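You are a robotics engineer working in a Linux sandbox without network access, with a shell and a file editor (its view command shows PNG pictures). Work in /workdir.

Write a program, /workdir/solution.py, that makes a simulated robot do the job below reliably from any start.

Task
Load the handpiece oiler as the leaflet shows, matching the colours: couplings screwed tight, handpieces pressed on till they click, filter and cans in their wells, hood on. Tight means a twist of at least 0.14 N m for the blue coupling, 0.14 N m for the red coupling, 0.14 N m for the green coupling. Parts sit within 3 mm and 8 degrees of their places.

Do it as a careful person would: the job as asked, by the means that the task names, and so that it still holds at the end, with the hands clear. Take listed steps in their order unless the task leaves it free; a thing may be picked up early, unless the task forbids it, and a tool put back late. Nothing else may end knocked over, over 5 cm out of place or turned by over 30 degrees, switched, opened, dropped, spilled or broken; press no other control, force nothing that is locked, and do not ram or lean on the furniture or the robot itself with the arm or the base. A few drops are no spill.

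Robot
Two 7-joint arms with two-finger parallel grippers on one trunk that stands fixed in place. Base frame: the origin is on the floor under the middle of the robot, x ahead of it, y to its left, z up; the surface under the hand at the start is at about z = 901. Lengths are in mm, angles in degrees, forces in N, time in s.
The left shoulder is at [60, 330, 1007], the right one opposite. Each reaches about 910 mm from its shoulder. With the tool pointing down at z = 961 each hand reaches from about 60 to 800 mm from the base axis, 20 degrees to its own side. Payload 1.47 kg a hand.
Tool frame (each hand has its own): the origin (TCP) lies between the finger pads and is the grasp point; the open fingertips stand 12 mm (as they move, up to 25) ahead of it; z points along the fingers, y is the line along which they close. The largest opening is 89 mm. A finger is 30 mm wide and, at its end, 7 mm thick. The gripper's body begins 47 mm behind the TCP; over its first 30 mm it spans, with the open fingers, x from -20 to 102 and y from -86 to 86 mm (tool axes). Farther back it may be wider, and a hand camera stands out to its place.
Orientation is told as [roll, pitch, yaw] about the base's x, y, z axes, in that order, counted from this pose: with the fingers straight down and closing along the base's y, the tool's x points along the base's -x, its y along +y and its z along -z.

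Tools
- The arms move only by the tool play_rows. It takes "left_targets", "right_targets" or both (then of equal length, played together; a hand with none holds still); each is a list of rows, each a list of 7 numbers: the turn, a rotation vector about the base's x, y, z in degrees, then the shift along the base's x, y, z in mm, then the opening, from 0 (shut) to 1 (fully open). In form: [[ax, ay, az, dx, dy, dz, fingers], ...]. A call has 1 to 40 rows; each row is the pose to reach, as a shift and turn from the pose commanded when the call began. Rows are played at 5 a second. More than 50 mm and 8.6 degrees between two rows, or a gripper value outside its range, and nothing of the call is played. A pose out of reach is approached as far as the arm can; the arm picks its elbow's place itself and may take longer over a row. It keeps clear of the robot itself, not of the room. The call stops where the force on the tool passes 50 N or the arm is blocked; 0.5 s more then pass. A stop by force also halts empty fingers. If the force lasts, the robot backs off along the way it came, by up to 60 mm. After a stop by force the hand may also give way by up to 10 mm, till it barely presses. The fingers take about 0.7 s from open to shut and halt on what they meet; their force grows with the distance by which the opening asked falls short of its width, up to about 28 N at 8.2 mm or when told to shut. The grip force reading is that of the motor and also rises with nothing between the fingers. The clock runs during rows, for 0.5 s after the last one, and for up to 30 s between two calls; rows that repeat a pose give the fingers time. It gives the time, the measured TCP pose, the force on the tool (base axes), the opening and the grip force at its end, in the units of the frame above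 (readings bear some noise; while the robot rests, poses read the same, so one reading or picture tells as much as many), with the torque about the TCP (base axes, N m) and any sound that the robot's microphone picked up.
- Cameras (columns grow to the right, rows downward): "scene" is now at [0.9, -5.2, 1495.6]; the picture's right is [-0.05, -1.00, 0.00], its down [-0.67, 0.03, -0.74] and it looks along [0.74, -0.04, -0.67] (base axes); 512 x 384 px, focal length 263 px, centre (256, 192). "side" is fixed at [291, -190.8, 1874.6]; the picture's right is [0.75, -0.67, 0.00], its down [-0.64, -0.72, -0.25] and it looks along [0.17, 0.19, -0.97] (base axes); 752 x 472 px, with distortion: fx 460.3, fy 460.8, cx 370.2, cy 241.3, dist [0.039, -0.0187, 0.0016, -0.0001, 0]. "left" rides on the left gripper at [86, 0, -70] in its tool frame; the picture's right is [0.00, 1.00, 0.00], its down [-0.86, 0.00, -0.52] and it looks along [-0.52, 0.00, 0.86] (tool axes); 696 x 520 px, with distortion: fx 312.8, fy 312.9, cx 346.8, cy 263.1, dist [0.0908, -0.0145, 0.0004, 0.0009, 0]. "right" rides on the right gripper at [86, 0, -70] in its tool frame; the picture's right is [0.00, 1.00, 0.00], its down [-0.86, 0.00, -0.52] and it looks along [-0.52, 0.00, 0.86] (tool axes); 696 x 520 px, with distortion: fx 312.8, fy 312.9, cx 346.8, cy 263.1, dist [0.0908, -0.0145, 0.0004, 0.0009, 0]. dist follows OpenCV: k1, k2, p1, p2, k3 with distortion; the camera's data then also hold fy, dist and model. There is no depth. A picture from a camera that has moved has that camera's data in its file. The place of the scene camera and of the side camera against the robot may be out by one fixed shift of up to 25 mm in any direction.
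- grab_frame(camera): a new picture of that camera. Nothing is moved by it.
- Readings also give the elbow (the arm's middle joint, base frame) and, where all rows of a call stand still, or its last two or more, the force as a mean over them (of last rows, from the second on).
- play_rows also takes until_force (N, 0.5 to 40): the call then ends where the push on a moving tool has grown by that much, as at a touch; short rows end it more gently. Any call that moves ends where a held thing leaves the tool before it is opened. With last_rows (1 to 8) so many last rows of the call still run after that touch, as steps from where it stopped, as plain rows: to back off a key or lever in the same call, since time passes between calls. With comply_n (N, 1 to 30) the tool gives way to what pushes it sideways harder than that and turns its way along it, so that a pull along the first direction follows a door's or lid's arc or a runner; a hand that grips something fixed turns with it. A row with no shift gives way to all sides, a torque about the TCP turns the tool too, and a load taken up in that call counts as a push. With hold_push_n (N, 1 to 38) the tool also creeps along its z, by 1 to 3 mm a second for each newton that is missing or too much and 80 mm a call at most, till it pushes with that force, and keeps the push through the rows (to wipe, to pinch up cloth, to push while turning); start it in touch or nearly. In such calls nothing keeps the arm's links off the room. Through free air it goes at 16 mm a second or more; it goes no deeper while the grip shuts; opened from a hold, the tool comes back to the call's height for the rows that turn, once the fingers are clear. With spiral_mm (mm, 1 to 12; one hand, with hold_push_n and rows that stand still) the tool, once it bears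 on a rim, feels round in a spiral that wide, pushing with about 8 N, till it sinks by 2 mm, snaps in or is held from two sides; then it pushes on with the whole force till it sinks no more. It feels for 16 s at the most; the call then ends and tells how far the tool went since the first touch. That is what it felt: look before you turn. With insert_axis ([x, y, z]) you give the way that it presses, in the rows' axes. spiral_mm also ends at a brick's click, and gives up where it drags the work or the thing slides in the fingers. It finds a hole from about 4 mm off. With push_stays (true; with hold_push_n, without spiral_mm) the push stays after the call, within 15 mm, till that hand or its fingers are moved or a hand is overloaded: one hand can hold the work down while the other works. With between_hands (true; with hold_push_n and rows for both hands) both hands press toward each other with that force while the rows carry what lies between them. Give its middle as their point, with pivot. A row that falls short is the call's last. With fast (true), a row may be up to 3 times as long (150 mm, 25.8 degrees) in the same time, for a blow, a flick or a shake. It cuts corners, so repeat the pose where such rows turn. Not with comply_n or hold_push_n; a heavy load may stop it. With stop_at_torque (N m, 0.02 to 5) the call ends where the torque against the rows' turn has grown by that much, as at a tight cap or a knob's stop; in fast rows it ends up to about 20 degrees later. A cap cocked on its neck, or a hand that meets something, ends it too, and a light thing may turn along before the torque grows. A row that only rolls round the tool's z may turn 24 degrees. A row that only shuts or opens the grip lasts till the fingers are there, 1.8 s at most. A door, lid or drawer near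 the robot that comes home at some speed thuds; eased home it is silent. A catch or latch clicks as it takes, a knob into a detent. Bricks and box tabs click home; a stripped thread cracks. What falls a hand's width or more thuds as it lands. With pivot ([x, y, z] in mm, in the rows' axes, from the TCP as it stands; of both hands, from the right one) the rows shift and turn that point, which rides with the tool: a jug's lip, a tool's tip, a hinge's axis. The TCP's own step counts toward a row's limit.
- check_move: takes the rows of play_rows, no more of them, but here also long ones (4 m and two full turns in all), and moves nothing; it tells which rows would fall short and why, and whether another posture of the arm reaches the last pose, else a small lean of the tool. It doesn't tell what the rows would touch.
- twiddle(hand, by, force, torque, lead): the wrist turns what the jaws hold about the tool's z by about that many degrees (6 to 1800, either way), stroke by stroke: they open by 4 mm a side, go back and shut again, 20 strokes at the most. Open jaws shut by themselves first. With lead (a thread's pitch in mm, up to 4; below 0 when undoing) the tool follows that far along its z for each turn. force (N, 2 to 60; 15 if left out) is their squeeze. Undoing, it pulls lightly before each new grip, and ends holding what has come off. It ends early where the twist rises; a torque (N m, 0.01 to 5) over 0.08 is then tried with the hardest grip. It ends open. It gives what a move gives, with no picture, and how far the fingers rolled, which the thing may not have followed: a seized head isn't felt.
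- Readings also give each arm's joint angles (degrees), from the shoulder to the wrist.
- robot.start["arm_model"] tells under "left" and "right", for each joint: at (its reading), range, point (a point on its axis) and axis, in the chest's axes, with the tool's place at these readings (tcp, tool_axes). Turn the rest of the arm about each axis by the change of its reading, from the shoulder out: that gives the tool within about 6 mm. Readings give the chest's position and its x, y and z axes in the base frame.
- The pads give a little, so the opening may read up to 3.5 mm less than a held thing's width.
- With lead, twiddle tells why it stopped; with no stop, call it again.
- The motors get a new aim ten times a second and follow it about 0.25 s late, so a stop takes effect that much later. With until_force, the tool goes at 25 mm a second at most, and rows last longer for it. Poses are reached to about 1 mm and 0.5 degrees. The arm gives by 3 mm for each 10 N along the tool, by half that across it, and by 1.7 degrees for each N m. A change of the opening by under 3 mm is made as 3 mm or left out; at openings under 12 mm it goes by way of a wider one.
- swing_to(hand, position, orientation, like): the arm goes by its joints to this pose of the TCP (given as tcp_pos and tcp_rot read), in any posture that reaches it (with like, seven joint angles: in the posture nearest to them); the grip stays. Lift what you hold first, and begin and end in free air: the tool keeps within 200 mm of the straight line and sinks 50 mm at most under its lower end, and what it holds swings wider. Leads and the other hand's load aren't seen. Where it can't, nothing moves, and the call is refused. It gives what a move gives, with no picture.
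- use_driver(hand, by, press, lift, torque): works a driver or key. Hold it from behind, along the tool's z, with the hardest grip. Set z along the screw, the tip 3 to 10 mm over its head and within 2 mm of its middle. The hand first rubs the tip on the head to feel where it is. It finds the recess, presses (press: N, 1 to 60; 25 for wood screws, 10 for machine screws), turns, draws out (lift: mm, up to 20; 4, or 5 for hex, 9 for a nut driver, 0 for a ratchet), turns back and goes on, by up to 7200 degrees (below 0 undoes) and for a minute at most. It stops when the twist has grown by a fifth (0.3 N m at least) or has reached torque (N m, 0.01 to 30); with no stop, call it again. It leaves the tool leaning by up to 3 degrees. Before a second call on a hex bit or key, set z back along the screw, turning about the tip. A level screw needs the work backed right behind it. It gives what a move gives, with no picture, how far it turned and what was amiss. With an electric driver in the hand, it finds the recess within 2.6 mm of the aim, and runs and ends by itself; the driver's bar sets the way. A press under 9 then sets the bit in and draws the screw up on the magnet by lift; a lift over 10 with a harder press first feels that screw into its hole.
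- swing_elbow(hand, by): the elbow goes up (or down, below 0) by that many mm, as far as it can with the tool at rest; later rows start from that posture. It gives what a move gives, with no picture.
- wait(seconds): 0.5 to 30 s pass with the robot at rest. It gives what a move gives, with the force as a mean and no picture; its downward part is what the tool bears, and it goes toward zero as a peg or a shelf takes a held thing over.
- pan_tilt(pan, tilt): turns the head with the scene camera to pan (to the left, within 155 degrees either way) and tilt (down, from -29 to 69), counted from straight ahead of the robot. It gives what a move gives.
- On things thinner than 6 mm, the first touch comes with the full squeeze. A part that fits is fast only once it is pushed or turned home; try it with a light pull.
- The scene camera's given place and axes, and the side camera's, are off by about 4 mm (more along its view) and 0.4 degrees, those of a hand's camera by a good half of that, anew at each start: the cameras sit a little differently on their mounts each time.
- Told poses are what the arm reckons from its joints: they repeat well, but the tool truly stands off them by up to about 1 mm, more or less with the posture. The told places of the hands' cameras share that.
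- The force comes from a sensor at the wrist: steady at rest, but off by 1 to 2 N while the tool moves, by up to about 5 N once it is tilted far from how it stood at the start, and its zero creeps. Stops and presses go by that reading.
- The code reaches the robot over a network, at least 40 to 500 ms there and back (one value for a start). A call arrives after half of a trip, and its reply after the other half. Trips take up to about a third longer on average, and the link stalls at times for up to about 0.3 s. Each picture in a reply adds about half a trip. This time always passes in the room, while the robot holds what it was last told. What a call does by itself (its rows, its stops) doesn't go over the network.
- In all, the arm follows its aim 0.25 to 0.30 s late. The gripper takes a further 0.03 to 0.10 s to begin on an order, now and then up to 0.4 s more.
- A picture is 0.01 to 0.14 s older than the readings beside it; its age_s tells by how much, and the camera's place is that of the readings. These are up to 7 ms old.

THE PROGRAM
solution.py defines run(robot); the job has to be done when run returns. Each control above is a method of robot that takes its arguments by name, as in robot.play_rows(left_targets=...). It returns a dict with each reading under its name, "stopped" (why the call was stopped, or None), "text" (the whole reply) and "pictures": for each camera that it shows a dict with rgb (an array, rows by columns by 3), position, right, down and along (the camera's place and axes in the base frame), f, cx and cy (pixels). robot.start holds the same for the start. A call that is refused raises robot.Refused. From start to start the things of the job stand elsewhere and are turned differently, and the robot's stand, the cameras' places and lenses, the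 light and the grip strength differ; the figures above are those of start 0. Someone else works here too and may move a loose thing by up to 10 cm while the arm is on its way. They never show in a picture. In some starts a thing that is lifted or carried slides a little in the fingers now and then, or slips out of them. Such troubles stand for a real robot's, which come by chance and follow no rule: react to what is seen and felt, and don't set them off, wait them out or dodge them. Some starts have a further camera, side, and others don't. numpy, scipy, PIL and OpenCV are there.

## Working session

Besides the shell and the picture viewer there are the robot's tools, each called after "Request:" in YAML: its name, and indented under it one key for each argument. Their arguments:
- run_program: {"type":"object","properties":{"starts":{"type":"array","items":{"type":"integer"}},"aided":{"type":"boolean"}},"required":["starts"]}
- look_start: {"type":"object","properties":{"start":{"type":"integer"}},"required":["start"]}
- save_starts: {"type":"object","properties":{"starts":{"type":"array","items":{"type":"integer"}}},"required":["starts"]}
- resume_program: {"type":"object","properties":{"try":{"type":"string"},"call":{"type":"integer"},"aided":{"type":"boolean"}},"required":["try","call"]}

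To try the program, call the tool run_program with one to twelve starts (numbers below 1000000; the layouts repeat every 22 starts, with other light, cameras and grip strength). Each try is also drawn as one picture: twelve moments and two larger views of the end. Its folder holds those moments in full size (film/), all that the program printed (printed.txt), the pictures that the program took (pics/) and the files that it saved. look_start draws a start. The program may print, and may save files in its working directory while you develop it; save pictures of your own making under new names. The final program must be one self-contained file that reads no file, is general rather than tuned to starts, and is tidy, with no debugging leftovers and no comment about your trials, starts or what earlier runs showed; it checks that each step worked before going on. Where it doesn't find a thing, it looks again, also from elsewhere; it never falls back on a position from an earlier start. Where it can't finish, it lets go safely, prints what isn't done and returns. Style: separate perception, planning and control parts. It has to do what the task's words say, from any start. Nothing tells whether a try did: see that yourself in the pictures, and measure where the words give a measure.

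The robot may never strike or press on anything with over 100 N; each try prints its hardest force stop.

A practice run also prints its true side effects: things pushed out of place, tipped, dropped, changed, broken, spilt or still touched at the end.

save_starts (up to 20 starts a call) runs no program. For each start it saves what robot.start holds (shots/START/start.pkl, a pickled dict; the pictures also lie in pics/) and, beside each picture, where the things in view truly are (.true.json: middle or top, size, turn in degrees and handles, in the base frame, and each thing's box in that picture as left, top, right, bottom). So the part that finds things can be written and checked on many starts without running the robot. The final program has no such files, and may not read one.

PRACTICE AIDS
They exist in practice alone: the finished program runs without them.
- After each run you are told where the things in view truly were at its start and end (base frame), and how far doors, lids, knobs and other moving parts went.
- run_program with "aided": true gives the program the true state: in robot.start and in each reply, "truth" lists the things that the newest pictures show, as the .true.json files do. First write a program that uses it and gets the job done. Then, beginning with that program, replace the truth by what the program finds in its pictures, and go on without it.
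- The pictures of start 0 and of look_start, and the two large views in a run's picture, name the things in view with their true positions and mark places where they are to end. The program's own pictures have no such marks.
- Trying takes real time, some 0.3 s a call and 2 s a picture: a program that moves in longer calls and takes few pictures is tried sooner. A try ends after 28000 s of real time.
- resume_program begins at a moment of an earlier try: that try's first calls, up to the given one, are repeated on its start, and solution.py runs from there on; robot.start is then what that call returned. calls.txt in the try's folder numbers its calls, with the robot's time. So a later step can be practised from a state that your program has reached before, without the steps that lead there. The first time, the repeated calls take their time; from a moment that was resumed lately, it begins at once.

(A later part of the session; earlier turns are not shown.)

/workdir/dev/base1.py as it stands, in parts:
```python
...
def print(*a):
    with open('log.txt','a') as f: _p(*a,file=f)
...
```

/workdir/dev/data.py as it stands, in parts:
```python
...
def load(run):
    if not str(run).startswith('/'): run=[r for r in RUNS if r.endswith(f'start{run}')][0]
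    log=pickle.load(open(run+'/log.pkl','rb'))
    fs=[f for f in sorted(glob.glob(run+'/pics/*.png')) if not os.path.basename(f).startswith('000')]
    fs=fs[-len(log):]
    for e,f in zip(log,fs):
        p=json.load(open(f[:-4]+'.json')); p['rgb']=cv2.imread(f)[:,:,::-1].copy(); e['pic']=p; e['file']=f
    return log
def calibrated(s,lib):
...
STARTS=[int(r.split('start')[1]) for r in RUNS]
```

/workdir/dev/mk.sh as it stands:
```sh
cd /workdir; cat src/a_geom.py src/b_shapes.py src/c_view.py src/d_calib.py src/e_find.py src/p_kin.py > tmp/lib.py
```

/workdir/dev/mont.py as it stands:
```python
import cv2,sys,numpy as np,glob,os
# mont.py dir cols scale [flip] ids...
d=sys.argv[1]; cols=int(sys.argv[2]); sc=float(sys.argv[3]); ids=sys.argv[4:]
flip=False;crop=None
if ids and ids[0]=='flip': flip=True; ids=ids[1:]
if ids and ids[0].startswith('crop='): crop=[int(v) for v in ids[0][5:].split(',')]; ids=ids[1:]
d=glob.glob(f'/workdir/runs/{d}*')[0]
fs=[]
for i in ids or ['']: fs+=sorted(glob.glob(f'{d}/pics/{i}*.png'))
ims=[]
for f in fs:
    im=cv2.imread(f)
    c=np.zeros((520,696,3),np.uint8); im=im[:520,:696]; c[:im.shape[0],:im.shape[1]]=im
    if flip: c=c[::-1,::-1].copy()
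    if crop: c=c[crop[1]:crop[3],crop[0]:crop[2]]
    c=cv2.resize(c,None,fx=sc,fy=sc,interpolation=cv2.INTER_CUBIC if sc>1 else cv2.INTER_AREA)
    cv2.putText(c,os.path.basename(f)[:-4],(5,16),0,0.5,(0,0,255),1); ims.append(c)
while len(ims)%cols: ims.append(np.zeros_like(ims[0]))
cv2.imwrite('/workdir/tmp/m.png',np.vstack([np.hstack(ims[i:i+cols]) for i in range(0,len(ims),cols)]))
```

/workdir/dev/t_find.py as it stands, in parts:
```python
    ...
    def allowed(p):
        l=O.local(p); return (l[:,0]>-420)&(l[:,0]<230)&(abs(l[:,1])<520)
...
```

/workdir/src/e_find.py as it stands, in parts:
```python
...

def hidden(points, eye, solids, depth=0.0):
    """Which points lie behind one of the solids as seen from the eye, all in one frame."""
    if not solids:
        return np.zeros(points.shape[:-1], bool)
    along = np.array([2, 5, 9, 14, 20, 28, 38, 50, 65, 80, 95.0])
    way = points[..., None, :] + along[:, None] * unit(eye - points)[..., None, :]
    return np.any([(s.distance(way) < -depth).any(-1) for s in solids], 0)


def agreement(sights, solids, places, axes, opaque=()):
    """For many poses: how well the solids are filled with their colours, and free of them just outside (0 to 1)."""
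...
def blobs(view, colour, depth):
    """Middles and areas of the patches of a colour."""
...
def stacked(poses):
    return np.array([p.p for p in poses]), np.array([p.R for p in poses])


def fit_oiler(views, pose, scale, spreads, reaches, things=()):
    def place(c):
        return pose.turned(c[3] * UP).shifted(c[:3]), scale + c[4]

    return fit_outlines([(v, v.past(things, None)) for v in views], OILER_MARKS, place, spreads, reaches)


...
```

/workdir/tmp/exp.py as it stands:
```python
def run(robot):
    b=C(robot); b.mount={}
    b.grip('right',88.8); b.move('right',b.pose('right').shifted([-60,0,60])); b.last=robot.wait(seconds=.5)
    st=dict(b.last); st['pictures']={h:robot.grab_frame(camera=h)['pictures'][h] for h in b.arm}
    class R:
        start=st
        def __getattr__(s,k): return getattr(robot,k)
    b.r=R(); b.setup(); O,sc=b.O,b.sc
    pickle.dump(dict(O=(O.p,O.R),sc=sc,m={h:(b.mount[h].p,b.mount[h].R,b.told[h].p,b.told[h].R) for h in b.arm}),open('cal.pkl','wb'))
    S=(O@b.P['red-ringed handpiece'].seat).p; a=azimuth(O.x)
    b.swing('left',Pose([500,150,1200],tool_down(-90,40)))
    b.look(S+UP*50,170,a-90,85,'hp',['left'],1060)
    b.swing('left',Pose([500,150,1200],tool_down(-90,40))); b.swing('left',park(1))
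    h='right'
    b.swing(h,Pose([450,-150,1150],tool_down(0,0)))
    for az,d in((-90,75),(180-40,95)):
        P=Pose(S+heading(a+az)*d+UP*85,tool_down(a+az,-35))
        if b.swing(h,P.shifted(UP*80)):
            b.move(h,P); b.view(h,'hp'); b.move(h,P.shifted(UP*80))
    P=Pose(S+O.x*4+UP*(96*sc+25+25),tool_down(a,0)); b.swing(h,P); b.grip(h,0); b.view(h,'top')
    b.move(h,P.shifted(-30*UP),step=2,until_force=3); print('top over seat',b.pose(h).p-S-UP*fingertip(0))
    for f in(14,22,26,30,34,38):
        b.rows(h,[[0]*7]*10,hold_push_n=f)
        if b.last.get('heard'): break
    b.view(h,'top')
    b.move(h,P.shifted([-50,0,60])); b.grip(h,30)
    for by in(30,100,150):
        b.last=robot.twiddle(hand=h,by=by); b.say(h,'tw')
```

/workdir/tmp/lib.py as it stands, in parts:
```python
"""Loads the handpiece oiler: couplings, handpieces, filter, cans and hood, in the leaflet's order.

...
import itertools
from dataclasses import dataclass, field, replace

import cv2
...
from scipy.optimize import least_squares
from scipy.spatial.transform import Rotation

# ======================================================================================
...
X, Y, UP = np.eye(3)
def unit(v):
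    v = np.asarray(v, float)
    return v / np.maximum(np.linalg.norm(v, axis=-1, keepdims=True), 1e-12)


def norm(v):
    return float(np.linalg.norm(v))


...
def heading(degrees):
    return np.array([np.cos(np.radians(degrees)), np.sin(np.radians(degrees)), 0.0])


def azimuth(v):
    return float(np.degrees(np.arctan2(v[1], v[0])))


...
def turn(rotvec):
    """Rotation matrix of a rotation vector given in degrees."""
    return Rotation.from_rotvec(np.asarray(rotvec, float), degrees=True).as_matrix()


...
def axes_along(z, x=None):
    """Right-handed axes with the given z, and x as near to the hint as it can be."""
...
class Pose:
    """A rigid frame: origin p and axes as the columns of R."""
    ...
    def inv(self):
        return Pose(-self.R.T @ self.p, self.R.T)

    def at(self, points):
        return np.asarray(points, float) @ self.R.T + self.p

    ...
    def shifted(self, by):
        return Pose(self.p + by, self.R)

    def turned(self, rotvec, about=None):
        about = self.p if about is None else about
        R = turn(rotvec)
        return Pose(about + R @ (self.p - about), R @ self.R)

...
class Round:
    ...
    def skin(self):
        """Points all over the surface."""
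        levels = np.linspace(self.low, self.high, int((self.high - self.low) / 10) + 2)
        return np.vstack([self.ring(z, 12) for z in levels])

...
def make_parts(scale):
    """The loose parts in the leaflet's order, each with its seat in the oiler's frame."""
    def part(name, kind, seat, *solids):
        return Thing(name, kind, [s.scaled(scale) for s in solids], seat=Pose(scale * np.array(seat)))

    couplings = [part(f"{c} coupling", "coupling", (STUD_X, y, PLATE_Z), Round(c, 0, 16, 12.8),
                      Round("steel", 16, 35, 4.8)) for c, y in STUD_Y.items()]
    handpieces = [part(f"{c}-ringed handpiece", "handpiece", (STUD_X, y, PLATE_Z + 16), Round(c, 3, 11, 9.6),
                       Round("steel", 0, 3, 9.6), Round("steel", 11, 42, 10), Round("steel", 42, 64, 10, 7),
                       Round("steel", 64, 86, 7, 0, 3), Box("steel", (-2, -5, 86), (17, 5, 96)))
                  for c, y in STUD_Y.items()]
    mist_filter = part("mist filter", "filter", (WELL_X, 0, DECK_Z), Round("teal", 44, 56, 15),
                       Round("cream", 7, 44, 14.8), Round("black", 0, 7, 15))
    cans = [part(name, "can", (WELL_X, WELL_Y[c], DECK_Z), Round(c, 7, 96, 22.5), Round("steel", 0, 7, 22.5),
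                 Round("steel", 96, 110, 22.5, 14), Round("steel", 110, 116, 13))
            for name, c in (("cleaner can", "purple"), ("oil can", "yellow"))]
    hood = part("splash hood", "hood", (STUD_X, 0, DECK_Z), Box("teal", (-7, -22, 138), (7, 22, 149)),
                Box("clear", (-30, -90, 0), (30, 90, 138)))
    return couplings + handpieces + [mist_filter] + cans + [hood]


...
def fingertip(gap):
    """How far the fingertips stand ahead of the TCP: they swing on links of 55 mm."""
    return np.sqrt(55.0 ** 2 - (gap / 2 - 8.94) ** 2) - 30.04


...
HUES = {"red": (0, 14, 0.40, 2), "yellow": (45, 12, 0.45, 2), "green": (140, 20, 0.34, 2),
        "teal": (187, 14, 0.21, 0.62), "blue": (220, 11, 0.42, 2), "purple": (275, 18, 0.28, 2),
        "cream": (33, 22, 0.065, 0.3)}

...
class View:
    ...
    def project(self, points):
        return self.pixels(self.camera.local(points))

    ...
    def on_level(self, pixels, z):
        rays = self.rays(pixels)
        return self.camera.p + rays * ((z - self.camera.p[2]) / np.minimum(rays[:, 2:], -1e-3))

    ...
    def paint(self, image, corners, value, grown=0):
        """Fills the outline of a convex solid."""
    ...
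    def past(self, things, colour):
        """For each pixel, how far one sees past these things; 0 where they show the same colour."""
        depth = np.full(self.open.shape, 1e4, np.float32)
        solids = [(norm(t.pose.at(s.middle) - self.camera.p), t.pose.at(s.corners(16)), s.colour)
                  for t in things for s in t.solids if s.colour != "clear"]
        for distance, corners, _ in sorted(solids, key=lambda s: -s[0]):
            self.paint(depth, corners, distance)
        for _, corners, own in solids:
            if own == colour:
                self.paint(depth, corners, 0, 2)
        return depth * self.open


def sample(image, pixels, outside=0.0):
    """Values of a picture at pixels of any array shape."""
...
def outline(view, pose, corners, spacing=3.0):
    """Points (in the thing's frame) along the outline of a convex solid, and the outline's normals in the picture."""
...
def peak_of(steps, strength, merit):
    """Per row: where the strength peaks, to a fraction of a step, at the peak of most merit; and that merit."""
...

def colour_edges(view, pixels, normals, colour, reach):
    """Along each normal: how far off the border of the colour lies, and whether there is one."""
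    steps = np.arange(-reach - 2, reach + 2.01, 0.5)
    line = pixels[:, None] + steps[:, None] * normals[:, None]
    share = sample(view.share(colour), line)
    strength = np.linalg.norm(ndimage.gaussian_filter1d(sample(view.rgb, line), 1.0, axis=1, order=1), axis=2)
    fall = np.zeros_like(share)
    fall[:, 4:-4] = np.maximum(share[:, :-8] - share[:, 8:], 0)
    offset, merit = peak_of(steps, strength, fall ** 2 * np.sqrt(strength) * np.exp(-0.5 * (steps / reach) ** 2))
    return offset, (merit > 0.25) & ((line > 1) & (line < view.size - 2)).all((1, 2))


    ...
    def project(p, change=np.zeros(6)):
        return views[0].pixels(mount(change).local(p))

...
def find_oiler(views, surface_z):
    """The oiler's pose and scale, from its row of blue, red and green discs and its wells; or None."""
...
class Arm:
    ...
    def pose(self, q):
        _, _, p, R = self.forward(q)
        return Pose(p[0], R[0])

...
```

View /workdir/tmp/m.png

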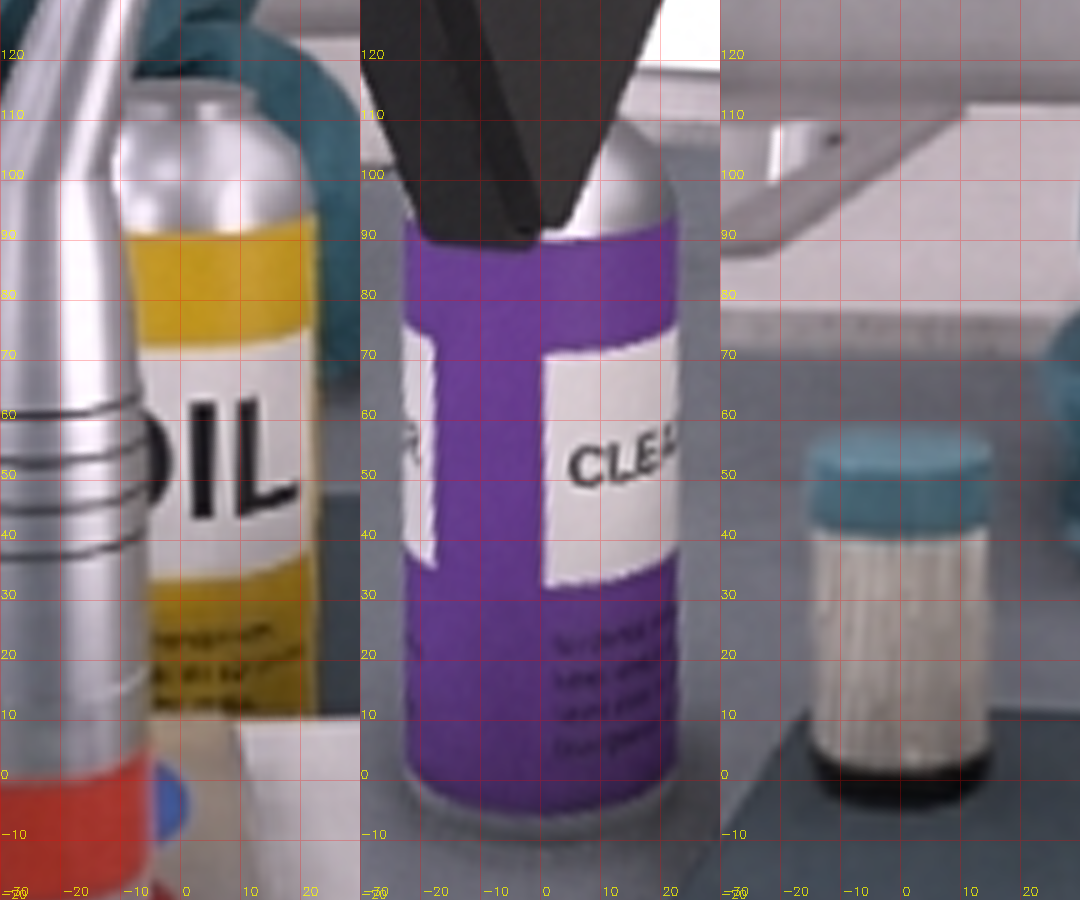

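```bash
cd /workdir && cat > src/b_shapes.py <<'E'
# ======================================================================================
# The shapes of the things (at scale 1; the scale is measured on the oiler) and of the hand
# ======================================================================================

@dataclass(frozen=True, eq=False)
class Round:
    """A cylinder or cone about the z axis of a frame."""
    colour: str
    low: float
    high: float
    radius: float
    top_radius: float = 0.0
    frame: Pose = Pose()

    def scaled(self, s):
        return Round(self.colour, s * self.low, s * self.high, s * self.radius, s * self.top_radius,
                     Pose(s * self.frame.p, self.frame.R))

    @property
    def middle(self):
        return self.frame.at((self.low + self.high) / 2 * UP)

    def radius_at(self, z):
        return np.interp(z, [self.low, self.high], [self.radius, self.top_radius]) if self.top_radius else self.radius

    def ring(self, z, count):
        a = np.linspace(0, 2 * np.pi, count, endpoint=False)
        r = self.radius_at(z)
        return self.frame.at(np.column_stack([r * np.cos(a), r * np.sin(a), np.full(count, z)]))

    def corners(self, count=48):
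        return np.vstack([self.ring(self.low, count), self.ring(self.high, count)])

    def skin(self, spacing=12.0):
        """Points all over the surface."""
        levels = np.linspace(self.low, self.high, int((self.high - self.low) / spacing) + 2)
        return np.vstack([self.ring(z, 12) for z in levels])

    def distance(self, points):
        p = self.frame.local(points)
        out = np.hypot(p[..., 0], p[..., 1]) - self.radius_at(p[..., 2])
        over = np.abs(p[..., 2] - (self.high + self.low) / 2) - (self.high - self.low) / 2
        return np.hypot(np.maximum(out, 0), np.maximum(over, 0)) + np.minimum(np.maximum(out, over), 0)


def rod(colour, start, end, radius, end_radius=0.0):
    along = np.subtract(end, start)
    return Round(colour, 0, norm(along), radius, end_radius, Pose(start, axes_along(along)))


@dataclass(frozen=True, eq=False)
class Box:
    colour: str
    low: tuple
    high: tuple

    def scaled(self, s):
        return Box(self.colour, tuple(s * v for v in self.low), tuple(s * v for v in self.high))

    @property
    def middle(self):
        return np.add(self.low, self.high) / 2

    def corners(self, count=None):
        return np.array(list(itertools.product(*zip(self.low, self.high))), float)

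    def skin(self, spacing=12.0):
        """Points all over the surface."""
        lines = [np.linspace(a, b, int((b - a) / spacing) + 2) for a, b in zip(self.low, self.high)]
        points = np.array(list(itertools.product(*lines)))
        return points[self.distance(points) > -1e-6]

    def distance(self, points):
        x, y, z = np.moveaxis(np.abs(points - self.middle) - np.subtract(self.high, self.low) / 2, -1, 0)
        outside = np.sqrt(np.maximum(x, 0) ** 2 + np.maximum(y, 0) ** 2 + np.maximum(z, 0) ** 2)
        return outside + np.minimum(np.maximum(np.maximum(x, y), z), 0)


@dataclass(eq=False)
class Thing:
    """A rigid thing made of convex solids."""
    name: str
    solids: list
    pose: Pose = None

    def distance(self, points):
        local = self.pose.local(points)
        return np.min([s.distance(local) for s in self.solids], 0)


@dataclass(eq=False)
class Part(Thing):
    """A thing to be loaded. Its frame has the origin in the middle of its foot and z upward."""
    kind: str = ""
    seat: Pose = None           # where it belongs, in the oiler's frame
    entry: float = 0.0          # how high over the seat its foot meets the stud, spigot or rim that guides it
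    rest: float = 0.0           # how high over the seat it stays until it is screwed or pressed home
    width: float = 0.0          # between the fingers
    shank: tuple = ()           # the stretch of its axis that the fingers may hold
    finger_heights: tuple = ()  # heights over its foot down to which the fingers may reach
    done: bool = False

    @property
    def key(self):
        """The solid by whose colour the part is known."""
        return self.solids[0]

    @property
    def colour(self):
        return self.key.colour

    @property
    def height(self):
        return max(s.corners(8)[:, 2].max() for s in self.solids)

    @property
    def centre(self):
        return self.pose.at(self.key.middle)


# The oiler's frame: origin under its middle on the board, x toward the wells, y to the left.
STUD_X, WELL_X, DECK_Z, PLATE_Z = -38.0, 52.0, 38.0, 45.1
STUD_Y = {"blue": 58.0, "red": 0.0, "green": -58.0}
WELL_Y = {"yellow": 64.0, "teal": 0.0, "purple": -64.0}
STUD_HEIGHT, COLLAR_HEIGHT, CAN_WELL_DEPTH, FILTER_WELL_DEPTH = 10.0, 16.0, 24.2, 17.3
BOARD_THICKNESS = 7.7
STUDS = {colour: Pose([STUD_X, y, PLATE_Z]) for colour, y in STUD_Y.items()}
WELLS = {colour: Pose([WELL_X, y, DECK_Z]) for colour, y in WELL_Y.items()}
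OILER_MARKS = ([Round(colour, -0.01, 0, 17.85, 0, stud) for colour, stud in STUDS.items()]
               + [Round(colour, 0, CAN_WELL_DEPTH, 26.7, 0, WELLS[colour]) for colour in ("yellow", "purple")]
               + [Round("teal", 0, FILTER_WELL_DEPTH, 19.3, 0, WELLS["teal"])])
OILER_BODY = ([Box("white", (-88, -102, 0), (88, 102, DECK_Z)), Box("steel", (-65, -87, DECK_Z), (-11, 87, PLATE_Z))]
              + [Round("steel", 0, STUD_HEIGHT, 4, 0, stud) for stud in STUDS.values()])
CROWN = np.array([3.5, 0.0, 96.0])  # the highest point of a handpiece's head


def make_parts(scale):
    """The loose parts in the leaflet's order."""
    def part(name, kind, seat, solids, entry, rest, width, shank, finger_heights):
        return Part(name, [s.scaled(scale) for s in solids], None, kind, Pose(scale * seat.p), scale * entry, rest,
                    scale * width, scale * np.array(shank), scale * np.array(finger_heights))

    def coupling(colour):
        solids = [Round(colour, 0, COLLAR_HEIGHT, 12.8), Round("steel", COLLAR_HEIGHT, 35, 4.8)]
        return part(f"{colour} coupling", "coupling", STUDS[colour], solids, entry=STUD_HEIGHT, rest=3.5,
                    width=25.8, shank=(0, COLLAR_HEIGHT), finger_heights=(-6.5, -1.5, 2.2, 10))

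    def handpiece(colour):
        solids = [Round(colour, 4, 15, 10), Round("steel", 0, 4, 10), Round("steel", 15, 38, 10),
                  Round("steel", 38, 57, 10, 8.2), Round("steel", 57, 67, 8.2, 6.3),
                  rod("steel", (0, 0, 67), (6.3, 0, 88), 5.9, 3.7), rod("steel", (1.7, 0, 92.5), (16, 0, 88.5), 4.1)]
        return part(f"{colour} handpiece", "handpiece", STUDS[colour].shifted(COLLAR_HEIGHT * UP), solids, entry=19,
                    rest=1.7, width=20, shank=(0, 44), finger_heights=(12, 20, 27, 33))

    def can(name, colour):
        solids = [Round(colour, 5, 95, 22.6), Round("steel", 0, 5, 22.4), Round("steel", 95, 110, 22.4, 14),
                  Round("steel", 110, 116, 12.5)]
        return part(name, "can", WELLS[colour], solids, entry=CAN_WELL_DEPTH, rest=0, width=44.8, shank=(0, 95),
                    finger_heights=(38, 52, 66, 78))

    mist_filter = part("mist filter", "filter", WELLS["teal"],
                       [Round("teal", 44, 55.6, 14.9), Round("cream", 6, 44, 14.4), Round("black", 0, 6, 15)],
                       entry=FILTER_WELL_DEPTH, rest=0, width=30, shank=(0, 56), finger_heights=(14, 24, 33, 42))
    hood = part("splash hood", "hood", Pose([STUD_X, 0, DECK_Z]),
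                [Box("teal", (-7, -23.2, 130.5), (7, 23.2, 148.3)), Box("clear", (-30, -90, 0), (30, 90, 131))],
                entry=PLATE_Z - DECK_Z, rest=0, width=47, shank=(131, 149), finger_heights=(133.5,))
    return ([coupling(c) for c in STUDS] + [handpiece(c) for c in STUDS]
            + [mist_filter, can("cleaner can", "purple"), can("oil can", "yellow"), hood])


WIDEST_GAP, PAD_HALF_WIDTH, PAD_LENGTH = 88.8, 14.6, 37.0
PALM = [Box("white", (-27, -51, -85), (27, 51, -47)), Box("white", (-38, -50, -150), (38, 50, -85)),
        Box("black", (-54, -17, -118), (-30, 17, -80)), rod("black", (101, 0, -91), (85, 0, -68), 16),
        rod("black", (36, 0, -123), (86, 0, -91), 8), Round("white", -178, -150, 54), Round("white", -285, -178, 40)]


def fingertip(gap):
    """How far the fingertips stand ahead of the TCP: they swing on links of 55 mm."""
    return np.sqrt(55.0 ** 2 - (gap / 2 - 8.94) ** 2) - 30.04


def finger_boxes(gap):
    """The two fingers, and then their knuckles and links, in the tool frame."""
    y, z = gap / 2, fingertip(gap)
    one_side = [((-15, y, z - 39), (15, y + 8, z)), ((-12, y - 4, z - 54), (12, y + 19, z - 39)),
                ((-12, y - 12, z - 70), (12, y + 34, z - 51)), ((-8, y + 10, z - 95), (8, min(y + 50, 86), z - 63))]
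    return [box for a, b in one_side
            for box in (Box("black", a, b), Box("black", (a[0], -b[1], a[2]), (b[0], -a[1], b[2])))]


E
cat > tmp/g.py <<'E'
import sys; sys.path[:0]=['dev','tmp']
from data import *
import json,glob
for s in range(22):
    T={}
    for f in glob.glob(f'shots/{s}/pics/*.true.json'):
        d=json.load(open(f)); d=d if isinstance(d,list) else d.get('things',d)
        for t in d: T[t['name']]=t
    b=T.get('handpiece board'); l=T.get('leaflet')
    print(s,b and (b['size'][:2],b['centre'][:2]),l and (l['size'],l['centre']),end=' | ')
E
python tmp/g.py; python dev/mont.py 010_start0 4 .5 12[79] 13 14[13]
```

```text
0 ([590.0, 252.0], [598.0, -65.0]) None | 1 ([607.0, 269.0], [591.0, -21.0]) None | 2 None None | 3 ([610.0, 258.0], [585.0, 34.0]) None | 4 None None | 5 ([590.0, 260.0], [597.0, 20.0]) None | 6 ([615.0, 263.0], [594.0, 3.0]) None | 7 ([600.0, 253.0], [637.0, -67.0]) None | 8 ([619.0, 268.0], [632.0, 53.0]) None | 9 None None | 10 ([588.0, 250.0], [609.0, 77.0]) None | 11 ([590.0, 260.0], [622.0, -79.0]) None | 12 ([599.0, 256.0], [634.0, -39.0]) None | 13 None None | 14 None None | 15 ([586.0, 255.0], [585.0, 165.0]) None | 16 None None | 17 ([597.0, 259.0], [593.0, 8.0]) None | 18 None None | 19 ([586.0, 259.0], [626.0, -185.0]) None | 20 ([597.0, 259.0], [611.0, 59.0]) None | 21 ([604.0, 260.0], [636.0, 63.0]) None | 
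```

View /workdir/tmp/m.png

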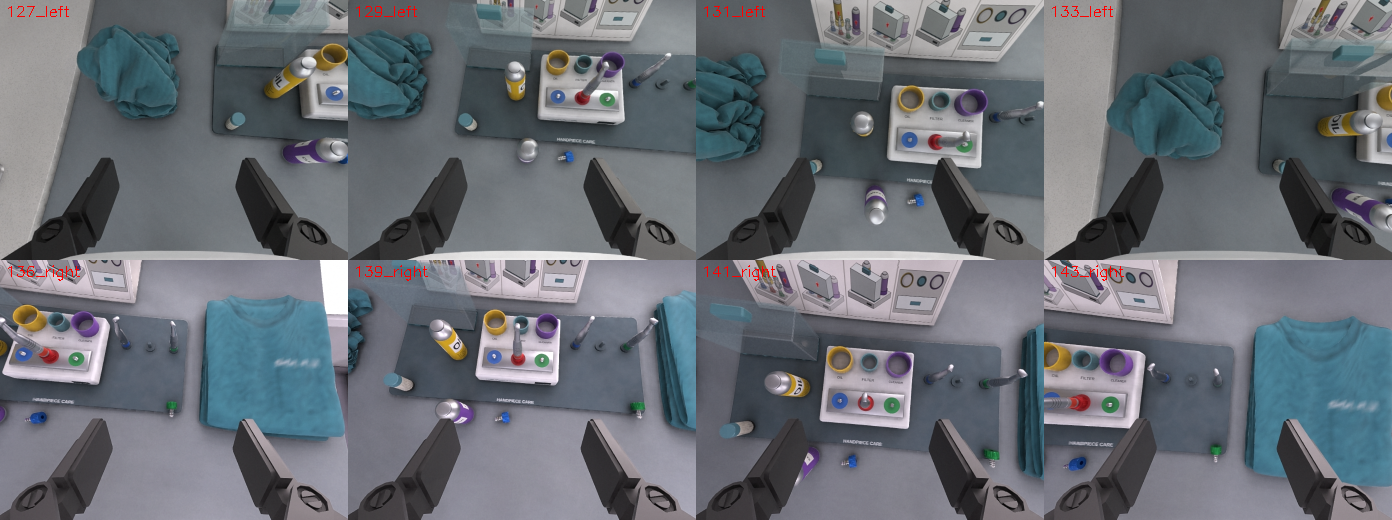

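```bash
cd /workdir && python - <<'E'
s=open('src/c_view.py').read()
s=s.replace('''        for distance, corners, _ in sorted(solids, key=lambda s: -s[0]):
            self.paint(depth, corners, distance)
''','''        for distance, corners, _ in sorted(solids, key=lambda s: -s[0]):
            self.paint(depth, corners, distance, 1)
''')
i=s.index('def colour_edges')
s=s[:i]+'''def edge_strength(view, lines):
    """How fast the colour changes along lines of pixels."""
    return np.linalg.norm(ndimage.gaussian_filter1d(sample(view.rgb, lines), 1.0, axis=-2, order=1), axis=-1)


def find_edges(view, pixels, normals, colour, reach):
    """Along each normal: how far off the border of the colour (any edge, for greys) lies, and whether there is one."""
    steps = np.arange(-reach - 2, reach + 2.01, 0.5)
    lines = pixels[:, None] + steps[:, None] * normals[:, None]
    strength = edge_strength(view, lines)
    merit = np.sqrt(strength) * np.exp(-0.5 * (steps / reach) ** 2)
    if colour in HUES:
        share = sample(view.share(colour), lines)
        merit *= np.pad(np.maximum(share[:, :-8] - share[:, 8:], 0), ((0, 0), (4, 4))) ** 2
    offset, merit = peak_of(steps, strength, merit)
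    return offset, (merit > (0.25 if colour in HUES else 1.2)) & ((lines > 1) & (lines < view.size - 2)).all((1, 2))


'''
open('src/c_view.py','w').write(s)
s=open('src/d_calib.py').read()
s=s.replace('''    line = pixels[:, None] + steps[:, None] * normals[:, None]
    strength = np.mean([np.linalg.norm(ndimage.gaussian_filter1d(sample(v.rgb, line), 1.0, axis=1, order=1),
                                       axis=2) ** 0.5 for v in views], 0)
''','''    lines = pixels[:, None] + steps[:, None] * normals[:, None]
    strength = np.mean([np.sqrt(edge_strength(view, lines)) for view in views], 0)
''')
open('src/d_calib.py','w').write(s)
E
cat > src/f_room.py <<'E'
def seen_values(view, image, points):
    """A picture's values at points of the room; NaN where it doesn't show them."""
    pixels = view.project(points)
    return np.where(sample(view.open, pixels) > 0.99, sample(image, pixels), np.nan)


def middle_of(values, axis=None):
    """The median of the values that are not NaN, or 0."""
    return np.ma.filled(np.ma.median(np.ma.masked_invalid(values), axis), 0.0)


def find_board(views, oiler):
    """The dark board under the oiler, from the rise in brightness at each of its edges."""
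    def edge(outward, nearest, farthest, half_length):
        reach = np.arange(nearest, farthest, 0.5)
        grid = reach[:, None] * outward + np.linspace(-1, 1, 40)[:, None, None] * half_length * np.cross(UP, outward)
        rises = []
        for view in views:
            from_outside = oiler.local(view.camera.p) @ outward > reach
            points = oiler.at(grid - np.outer(from_outside, BOARD_THICKNESS * UP))
            rises.append(ndimage.gaussian_filter1d(np.log(seen_values(view, view.grey, points) + 5), 2, order=1))
        return reach[middle_of(np.vstack(rises), 0).argmax()]

    low = (-edge(-X, 105, 160, 220), -edge(-Y, 250, 345, 100), -BOARD_THICKNESS)
    high = (edge(X, 105, 140, 220), edge(Y, 250, 345, 100), 0)
    return Thing("board", [Box("grey", low, high)], oiler)


def find_surroundings(views, board):
    """Rough hulls of what stands round the board: the white leaflet behind it and the heaps of teal cloth."""
    (front, right, table), (back, left, _) = board.solids[0].low, board.solids[0].high
    grid = np.stack([*np.mgrid[-400:300:6, -700:700:6], np.full((117, 234), table)], -1)
    rim = board.solids[0].distance(grid)
    points = board.pose.at(grid)
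    greys = [seen_values(view, view.grey, points) for view in views]
    light = middle_of([grey / (middle_of(grey[(rim > 5) & (rim < 25)]) or np.nan) for grey in greys], 0)
    cloth = middle_of([seen_values(view, view.share("cloth"), points) for view in views], 0)

    def patches(mask, least):
        labels, count = ndimage.label(ndimage.binary_opening(ndimage.binary_closing(mask), iterations=2))
        return [cells for cells in (grid[labels == k + 1] for k in range(count)) if len(cells) >= least]

    things = []
    for cells in patches((cloth > 0.5) & (rim > 8), 300):
        low, high = cells.min(0), cells.max(0)
        inset = np.minimum(45, (high - low) / 3)
        things.append(Thing("cloth", [Box("grey", low, high + 45 * UP), Box("clear", low + inset, high - inset + 130 * UP)],
                            board.pose))
    for cells in patches((light > 1.25) & (grid[..., 0] > back) & (grid[..., 1] > right - 60) & (grid[..., 1] < left + 60), 250):
        cells = cells[cells[:, 0] < np.percentile(cells[:, 0], 2) + 50]
        ys = np.unique(cells[:, 1])
        slope, x, _, _ = theilslopes([cells[cells[:, 1] == y, 0].min() for y in ys], ys)
        foot = Pose([x - 6, 0, table], turn(-azimuth([1, slope]) * UP) @ turn(LEAFLET_LEAN * Y))
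        things.append(Thing("leaflet", [Box("clear", (0, ys[0] - 6, 0), (250, ys[-1] + 6, 295))], board.pose @ foot))
    return things


E
python - <<'E'
import re
s=open('/workdir/src/a_geom.py').read()
s=s.replace("from scipy.spatial.transform import Rotation\n","from scipy.sparse.csgraph import dijkstra\nfrom scipy.spatial.transform import Rotation\nfrom scipy.stats import theilslopes\n").replace("from dataclasses import dataclass, field, replace","from dataclasses import dataclass\nfrom functools import lru_cache")
open('/workdir/src/a_geom.py','w').write(s)
s=open('/workdir/src/c_view.py').read()
s=s.replace('"cream": (33, 22, 0.065, 0.3)}','"cream": (33, 22, 0.065, 0.3), "cloth": (192, 16, 0.36, 2)}')
open('/workdir/src/c_view.py','w').write(s)
s=open('/workdir/src/b_shapes.py').read()
s=s.replace("BOARD_THICKNESS = 7.7","BOARD_THICKNESS, LEAFLET_LEAN = 7.7, 20.0")
open('/workdir/src/b_shapes.py','w').write(s)
E
echo 'cd /workdir; cat src/[a-y]_*.py > tmp/lib.py' > dev/mk.sh; sh dev/mk.sh; cat > tmp/g.py <<'E'
import sys,time; sys.path[:0]=['dev','tmp']
from data import *
import lib
from lib import *
np.set_printoptions(precision=0,suppress=True,linewidth=170)
for s in STARTS:
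    L=calibrated(s,lib); T=L[-1]['truth']
    V=[e['view'] for e in L if e['tag']=='survey']
    O,sc=find_oiler(V,901); t0=time.time(); b=find_board(V,O); S=find_surroundings(V,b); t=T['handpiece board']; c=O.local(t['centre'])[:2]; h=np.array(t['size'][1::-1])/2
    l=T['leaflet']
    print(s,b.solids[0].low[:2]-(c-h),b.solids[0].high[:2]-(c+h),[(x.solids[0].low[:2],x.solids[0].high[:2]) if x.name=='cloth' else (O.local(x.pose.p)[0].round(),round(azimuth(x.pose.y)-90-l['yaw']-90),x.solids[0].low[1],x.solids[0].high[1]) for x in S].__repr__().replace('array','').replace('np.float64',''),O.local(l['centre'])[:2],'%.1f'%(time.time()-t0))
E
python tmp/g.py
```

```text
Traceback (most recent call last):
  File "/workdir/tmp/g.py", line 9, in <module>
    O,sc=find_oiler(V,901); t0=time.time(); b=find_board(V,O); S=find_surroundings(V,b); t=T['handpiece board']; c=O.local(t['centre'])[:2]; h=np.array(t['size'][1::-1])/2
         ~~~~~~~~~~^^^^^^^
  File "/workdir/tmp/lib.py", line 644, in find_oiler
    pose, scale, fitting = fit_oiler(views, poses[index], 1.0, (10, 10, 10, 5, 0.1), (12, 8, 4, 3))
                           ~~~~~~~~~^^^^^^^^^^^^^^^^^^^^^^^^^^^^^^^^^^^^^^^^^^^^^^^^^^^^^^^^^^^^^^^
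  File "/workdir/tmp/lib.py", line 625, in fit_oiler
    return fit_outlines([(v, v.past(things, None)) for v in views], OILER_MARKS, place, spreads, reaches)
  File "/workdir/tmp/lib.py", line 544, in fit_outlines
    offsets, found = colour_edges(view, pixels, normals, solid.colour, reach)
                     ^^^^^^^^^^^^
NameError: name 'colour_edges' is not defined
```

```bash
cd /workdir && python - <<'E'
s=open('src/e_find.py').read()
a=s.index('def hidden('); b=s.index('def fit_oiler(')
head='''def visible_outline(sight, pose, solid, opaque=(), scale=1.0):
    """The part of a solid's outline that a view shows: points in the thing's frame, their pixels and normals."""
    view, depth = sight
    points, normals = outline(view, pose, scale * solid.corners())
    pixels = view.project(pose.at(points))
    seen = sample(depth, pixels) > np.linalg.norm(pose.at(points) - view.camera.p, axis=1)
    seen &= ~hidden(points, pose.local(view.camera.p), [s for s in opaque if s is not solid],
                    0.6 if solid.colour in HUES else -0.3)
    return points[seen] / scale, pixels[seen], normals[seen]


def fit_outlines(sights, solids, place, spreads, reaches, opaque=()):
    """Moves a model until the outlines of its solids lie on the edges in all views.

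    sights are pairs of a view and its depth map, place(change) gives pose and scale, and spreads tell how large
    each change may be expected. Gives pose, scale and the share of the visible outline that fits.
    """
    spreads = np.array(spreads, float)
    change, fitting = np.zeros(len(spreads)), 0.0
    for reach in reaches:
        pose, scale = place(change)
        matches, visible = [], 0
        for sight, solid in itertools.product(sights, solids):
            points, pixels, normals = visible_outline(sight, pose, solid, opaque, scale)
            if len(points):
                offsets, found = find_edges(sight[0], pixels, normals, solid.colour, reach)
                visible += len(points)
                matches.append((sight[0], points[found], normals[found], (pixels + offsets[:, None] * normals)[found]))
        if not matches:
            break

        def misfit(c):
            at, size = place(c)
            return np.concatenate([((v.project(at.at(size * p)) - edge) * n).sum(1) for v, p, n, edge in matches])

        def cost(c):
            off = misfit(c) / (0.2 * reach)
            return np.append(0.5 * np.sign(off) * np.sqrt(np.log1p(off ** 2)), c / spreads)

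        change = least_squares(cost, change, x_scale=spreads, max_nfev=12).x
        fitting = (np.abs(misfit(change)) < 1.3).sum() / max(visible, 12)
    return *place(change), float(fitting)


'''
tail='''def sights_of(views, things, colour=None):
    return [(view, view.past(things, colour)) for view in views]


def find_oiler(views, surface_z, things=()):
    """The oiler's pose and scale, from its row of blue, red and green discs and its wells; or None."""
    sights = sights_of(views, things)
    poses = []
    for view, depth in sights:
        spots = {mark: blobs(view, mark.colour, depth)[0][:5] for mark in OILER_MARKS if mark.colour != "teal"}
        for first, second in itertools.combinations([mark for mark in spots if len(spots[mark])], 2):
            apart = first.middle - second.middle
            for a, b in itertools.product(*(view.on_level(spots[mark], surface_z + BOARD_THICKNESS + mark.middle[2])
                                            for mark in (first, second))):
                if abs(norm(a - b) / norm(apart) - 1) < 0.2:
                    R = turn((azimuth(a - b) - azimuth(apart)) * UP)
                    poses.append(Pose((a + b - R @ (first.middle + second.middle)) / 2, R))
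    for index in np.argsort(-agreement(sights, OILER_MARKS, *stacked(poses)))[:3] if poses else ():
        pose, scale, fitting = fit_outlines(sights, OILER_MARKS,
                                            lambda c: (poses[index].turned(c[3] * UP).shifted(c[:3]), 1 + c[4]),
                                            (10, 10, 10, 5, 0.1), (12, 8, 4, 3))
        if fitting > 0.4:
            return pose, scale
    return None


def anchor(view, oiler, things):
    """Corrects a view's camera so that the oiler appears where it is known to be; False if it doesn't show there."""
    marks = coloured(oiler)
    seen, _, fitting = fit_outlines(sights_of([view], things), marks,
                                    lambda c: (oiler.pose.turned(c[3:], view.camera.p).shifted(c[:3]), 1.0),
                                    (1, 1, 1, 0.3, 0.3, 0.3), (7, 4, 3), marks)
    if fitting > 0.3:
        view.camera = oiler.pose @ seen.inv() @ view.camera
    return fitting > 0.3


def coloured(thing):
    return [s for s in thing.solids if s.colour in HUES]


def opaque(thing):
    return [s for s in thing.solids if s.colour != "clear"]


def lowest_point(part, pose):
    return min(pose.at(s.corners(24))[:, 2].min() for s in part.solids)


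def resting_axes(part):
    """The ways in which a part can stand or lie, each with the height of its key solid over the surface."""
    lying = [axes_along(heading(a), UP) for a in range(0, 360, 20)]
    standing = [turn(a * UP) for a in range(-90, 90, 15)] if part.kind == "hood" else [np.eye(3)]
    if part.kind == "filter":
        standing.append(turn(180 * X))
    return [(R, (R @ part.key.middle)[2] - lowest_point(part, Pose(R=R))) for R in standing + lying]


def top_evidence(sights, part, pose):
    """How much the pictures speak for a can's label or a coupling's ringed spigot being where this pose has them."""
    total = 0.0
    for view, depth in sights:
        eye = pose.local(view.camera.p)
        if part.kind == "can":
            heights = np.linspace(0.66, 0.76, 4) * part.key.high
            band = np.array([[part.key.radius * heading(azimuth(eye) + a) + z * UP for z in heights]
                             for a in range(-60, 61, 15)])
        else:
            spigot = part.solids[1]
            band = np.array([[spigot.radius * heading(azimuth(eye) + a) + z * UP
                              for z in np.linspace(spigot.low + 2, spigot.high - 1, 20)] for a in (-50, -25, 0, 25, 50)])
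        pixels = view.project(pose.at(band))
        seen = sample(depth, pixels) > norm(eye)
        colour = sample(view.share(part.colour), pixels)
        if part.kind == "can":
            total += ((1 - colour) * seen).mean()
        else:
            light = np.log(sample(view.grey, pixels) + 20)
            plain = seen & (colour < 0.3)
            ripple = np.abs(light[:, 2:-2] - (light[:, :-4] + light[:, 4:]) / 2)
            total += (np.minimum(ripple, 0.25) * plain[:, :-4] * plain[:, 4:]).mean()
    return total


def outline_contrast(sight, part, pose, solids):
    """How plainly edges run along these solids' outlines: their sum for each of some small shifts of the picture."""
    outlines = [visible_outline(sight, pose, solid, opaque(part))[1:] for solid in solids]
    pixels, normals = (np.vstack(column) for column in zip(*outlines))
    shifts = np.mgrid[-1.6:1.7:0.4, -1.6:1.7:0.4].reshape(2, -1).T
    if not len(pixels):
        return np.zeros(len(shifts))
    at = pixels + shifts[:, None]
    across, along = (np.linalg.norm(sample(sight[0].rgb, at + step) - sample(sight[0].rgb, at - step), axis=-1)
                     for step in (0.7 * normals, 0.7 * normals[:, ::-1] * [1, -1]))
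    return np.sqrt(np.maximum(across - along, 0)).sum(1)


def aim_handpiece(sights, part, pose):
    """A handpiece's ring hardly tells whether it stands or which way it lies; its barrel's outline does."""
    ring = pose.at(part.key.middle)
    near = sorted(sights, key=lambda sight: norm(sight[0].camera.p - ring))[:4]
    poses = [Pose(ring - R @ part.key.middle, R)
             for R in [np.eye(3)] + [axes_along(heading(a), UP) for a in range(0, 360, 4)]]
    return max(poses, key=lambda p: sum(outline_contrast(s, part, p, part.solids[2:4]).max() for s in near)
               * (1.0 if abs(p.z[2]) < 0.8 else 1.6))


def spin_handpiece(sights, part, pose, within=180):
    """The pose turned about the handpiece's axis so that its neck and head lie on their outlines."""
    barrels = [outline_contrast(sight, part, pose, part.solids[2:5]) for sight in sights]

    def contrast(spin):
        spun = pose.turned(spin * pose.z)
        return sum((barrel + outline_contrast(sight, part, spun, part.solids[5:])).max()
                   for sight, barrel in zip(sights, barrels))

    rough = max(np.arange(-within, within, 6), key=contrast)
    return pose.turned(max(rough + np.arange(-6, 7), key=contrast) * pose.z)


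def refine_part(sights, part, pose, reaches=(6, 4, 3), settled=False):
    """Fits a resting part's pose to its outline; a settled one keeps its height and tilt. Also tells how sure it is."""
    centre = pose.at(part.key.middle)
    lying = abs(pose.z[2]) < 0.8
    tip_axis = unit(np.cross(pose.z, UP)) if lying else np.zeros(3)

    def place(c):
        return pose.turned(c[4] * tip_axis, centre).turned(c[3] * UP, centre).shifted(c[:3]), 1.0

    may_turn = 20 if (lying and part.kind != "handpiece") or part.kind == "hood" else 1e-3
    spreads = (5, 5, 1e-2, may_turn, 1e-3) if settled else (5, 5, 4, may_turn, 8)
    fitted, _, fitting = fit_outlines(sights, coloured(part), place, spreads, reaches, opaque(part))
    return fitted, (fitting + colour_match(sights, part, [fitted])[0]) / 2


def colour_match(sights, part, poses):
    return agreement(sights, coloured(part), *stacked(poses), opaque(part))


def find_part(sights, part, levels, allowed):
    """The pose of a resting part and how sure it is (0 to 1); the pose is None if it isn't seen.

    levels are the heights of the surfaces on which it may rest, and allowed(points) tells where it may be.
    """
    ways = resting_axes(part)
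    size = norm(np.ptp(part.key.corners(), axis=0))
    spots = {}
    for view, depth in sights:
        middles, areas = blobs(view, part.colour, depth)
        for height, z in itertools.product({round(h) for _, h in ways} if len(areas) else (), levels):
            points = view.on_level(middles, z + height)
            filled = areas * (view.camera.local(points)[:, 2] / view.focal[0] / size) ** 2
            for point in points[(filled > 0.015) & (filled < 1.0) & allowed(points)]:
                spots.setdefault((height, *np.round(point / 6)), point)
    tries = [Pose(point - R @ part.key.middle, R) for (height, *_), point in spots.items()
             for R, h in ways if round(h) == height]
    if not tries:
        return None, 0.0
    best = []
    for index in np.argsort(-colour_match(sights, part, tries))[:80]:
        pose = tries[index]
        if len(best) < 5 and all(norm(pose.at(part.key.middle) - b.at(part.key.middle)) > size / 2
                                 or abs(pose.z @ b.z) < 0.85 for b in best):
            best.append(pose)
    pose, sureness = max((refine_part(sights, part, pose, (size / 5, 5, 3)) for pose in best), key=lambda fit: fit[1])
    if abs(pose.z[2]) < 0.8 and part.kind in ("coupling", "can"):
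        turned_over = pose.turned(180 * pose.x, pose.at(part.key.middle))
        pose = max(pose, turned_over, key=lambda p: top_evidence(sights, part, p))
    elif abs(pose.z[2]) < 0.8 and part.kind == "handpiece":
        pose = aim_handpiece(sights, part, pose)
    return pose, sureness


def find_held(sights, part, tool):
    """The pose of a part between the fingers, where it may have slid and swung, and how sure it is."""
    pivot = part.pose.at(part.pose.local(tool.at([0, 0, fingertip(part.width) - 10]))[2] * UP)

    def slid(pose, c):
        return pose.turned(c[3] * tool.y + c[4] * np.cross(tool.y, pose.z), pivot).shifted(tool.R @ c[:3])

    down, out = tool.R.T @ -part.pose.z, tool.R.T @ np.cross(tool.y, part.pose.z)
    slides = np.array([[*(a * down + b * out), swing, 0] for a in range(-9, 19, 3) for b in range(-9, 10, 3)
                       for swing in range(-30, 31, 6)])
    tries = [slid(part.pose, c) for c in slides]
    unlikely = np.linalg.norm(slides * [1, 1, 1, 0.5, 0], axis=1) / 200
    rough = tries[(colour_match(sights, part, tries) - unlikely).argmax()]
    spreads = (3, 0.7, 3, 3, 0.3)
    pose, _, fitting = fit_outlines(sights, coloured(part), lambda c: (slid(rough, c), 1.0), spreads, (8, 4, 3), opaque(part))
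    if part.kind == "handpiece":
        rough = pose
        pose = fit_outlines(sights, part.solids[:5], lambda c: (slid(rough, c), 1.0), spreads, (4, 3), opaque(part))[0]
        pose = spin_handpiece(sights, part, pose, 30)
    return pose, (fitting + colour_match(sights, part, [pose])[0]) / 2


'''
open('src/e_find.py','w').write(head+s[a:b]+tail)
E
sh dev/mk.sh; python tmp/g.py
```

```text
0 [-5.  1.] [-0.  1.] [(([-160., -646.]), ([ 206., -340.])), (([-106.,  392.]), ([134., 638.])), ((167.0), -2, (-352.0), (200.0))] [257.  60.] 0.1
1 [-1. -1.] [-1. -0.] [(([-160., -646.]), ([ 206., -340.])), (([-106.,  392.]), ([134., 656.]))] [257. -61.] 0.1
2 [-0.  1.] [-1.  1.] [(([-160., -634.]), ([ 206., -340.])), (([-100.,  392.]), ([134., 674.])), ((168.0), 0, (-358.0), (68.0))] [254.   8.] 0.1
3 [-0.  1.] [-0.  1.] [(([-160., -634.]), ([ 206., -340.])), (([-106.,  392.]), ([134., 674.])), ((164.0), 2, (-364.0), (-148.0))] [254. -26.] 0.1
5 [ 1. -1.] [-0. -1.] [(([-160., -640.]), ([ 206., -340.])), (([-106.,  392.]), ([128., 662.]))] [242.  12.] 0.1
8 [-2.  2.] [-2.  1.] [(([-160., -634.]), ([ 200., -340.])), (([-106.,  392.]), ([134., 674.]))] [253.  -3.] 0.1
10 [-2.  1.] [-2. -1.] [(([-160., -634.]), ([ 182., -340.])), (([-106.,  392.]), ([134., 668.]))] [261. -29.] 0.1
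12 [ -0. -42.] [-2.  1.] [(([-160., -640.]), ([ 206., -346.])), (([-112.,  392.]), ([134., 644.])), ((128.0), 3, (-352.0), (-214.0))] [258. -23.] 0.1
14 [-1. -3.] [-1. -2.] [(([-160., -652.]), ([ 206., -346.])), (([-100.,  392.]), ([140., 644.]))] [254.  46.] 0.1
15 [1. 2.] [ 1. -1.] [(([-160., -628.]), ([ 200., -340.])), (([-106.,  392.]), ([134., 578.])), ((128.0), 4, (-322.0), (-184.0))] [251.  20.] 0.1
16 [ -0. -38.] [-1. -0.] [(([-160., -640.]), ([ 206., -346.])), (([-112.,  392.]), ([134., 668.])), ((128.0), 3, (-388.0), (-124.0))] [256.  68.] 0.1
18 [  0. -39.] [-1. -3.] [(([-160., -640.]), ([ 206., -340.])), (([-106.,  392.]), ([116., 680.])), ((164.0), -2, (-358.0), (92.0))] [260.  35.] 0.1
20 [-0.  2.] [1. 2.] [(([-160., -634.]), ([ 206., -340.])), (([-106.,  392.]), ([134., 680.]))] [242. -50.] 0.1
```

```bash
cd /workdir && cat > tmp/g2.py <<'E'
import sys,time; sys.path[:0]=['dev','tmp']
from data import *
import lib
from lib import *
out=[]
for s in (0,1,3,12):
    L=calibrated(s,lib); V=[e['view'] for e in L if e['tag']=='survey']
    O,sc=find_oiler(V,901)
    g=np.mgrid[300:-200:-2,500:-500:-2]; P=O.at(np.stack([*g,0*g[0]-7.7],-1))
    out.append(np.dstack([middle_of([seen_values(v,np.ascontiguousarray(v.rgb[...,c]),P) for v in V],0) for c in (2,1,0)]))
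cv2.imwrite('tmp/m.png',np.vstack([np.hstack(out[:2]),np.hstack(out[2:])]))
E
python tmp/g2.py
```

```text
[ WARN:0@11.856] global loadsave.cpp:1063 imwrite_ Unsupported depth image for selected encoder is fallbacked to CV_8U.
```

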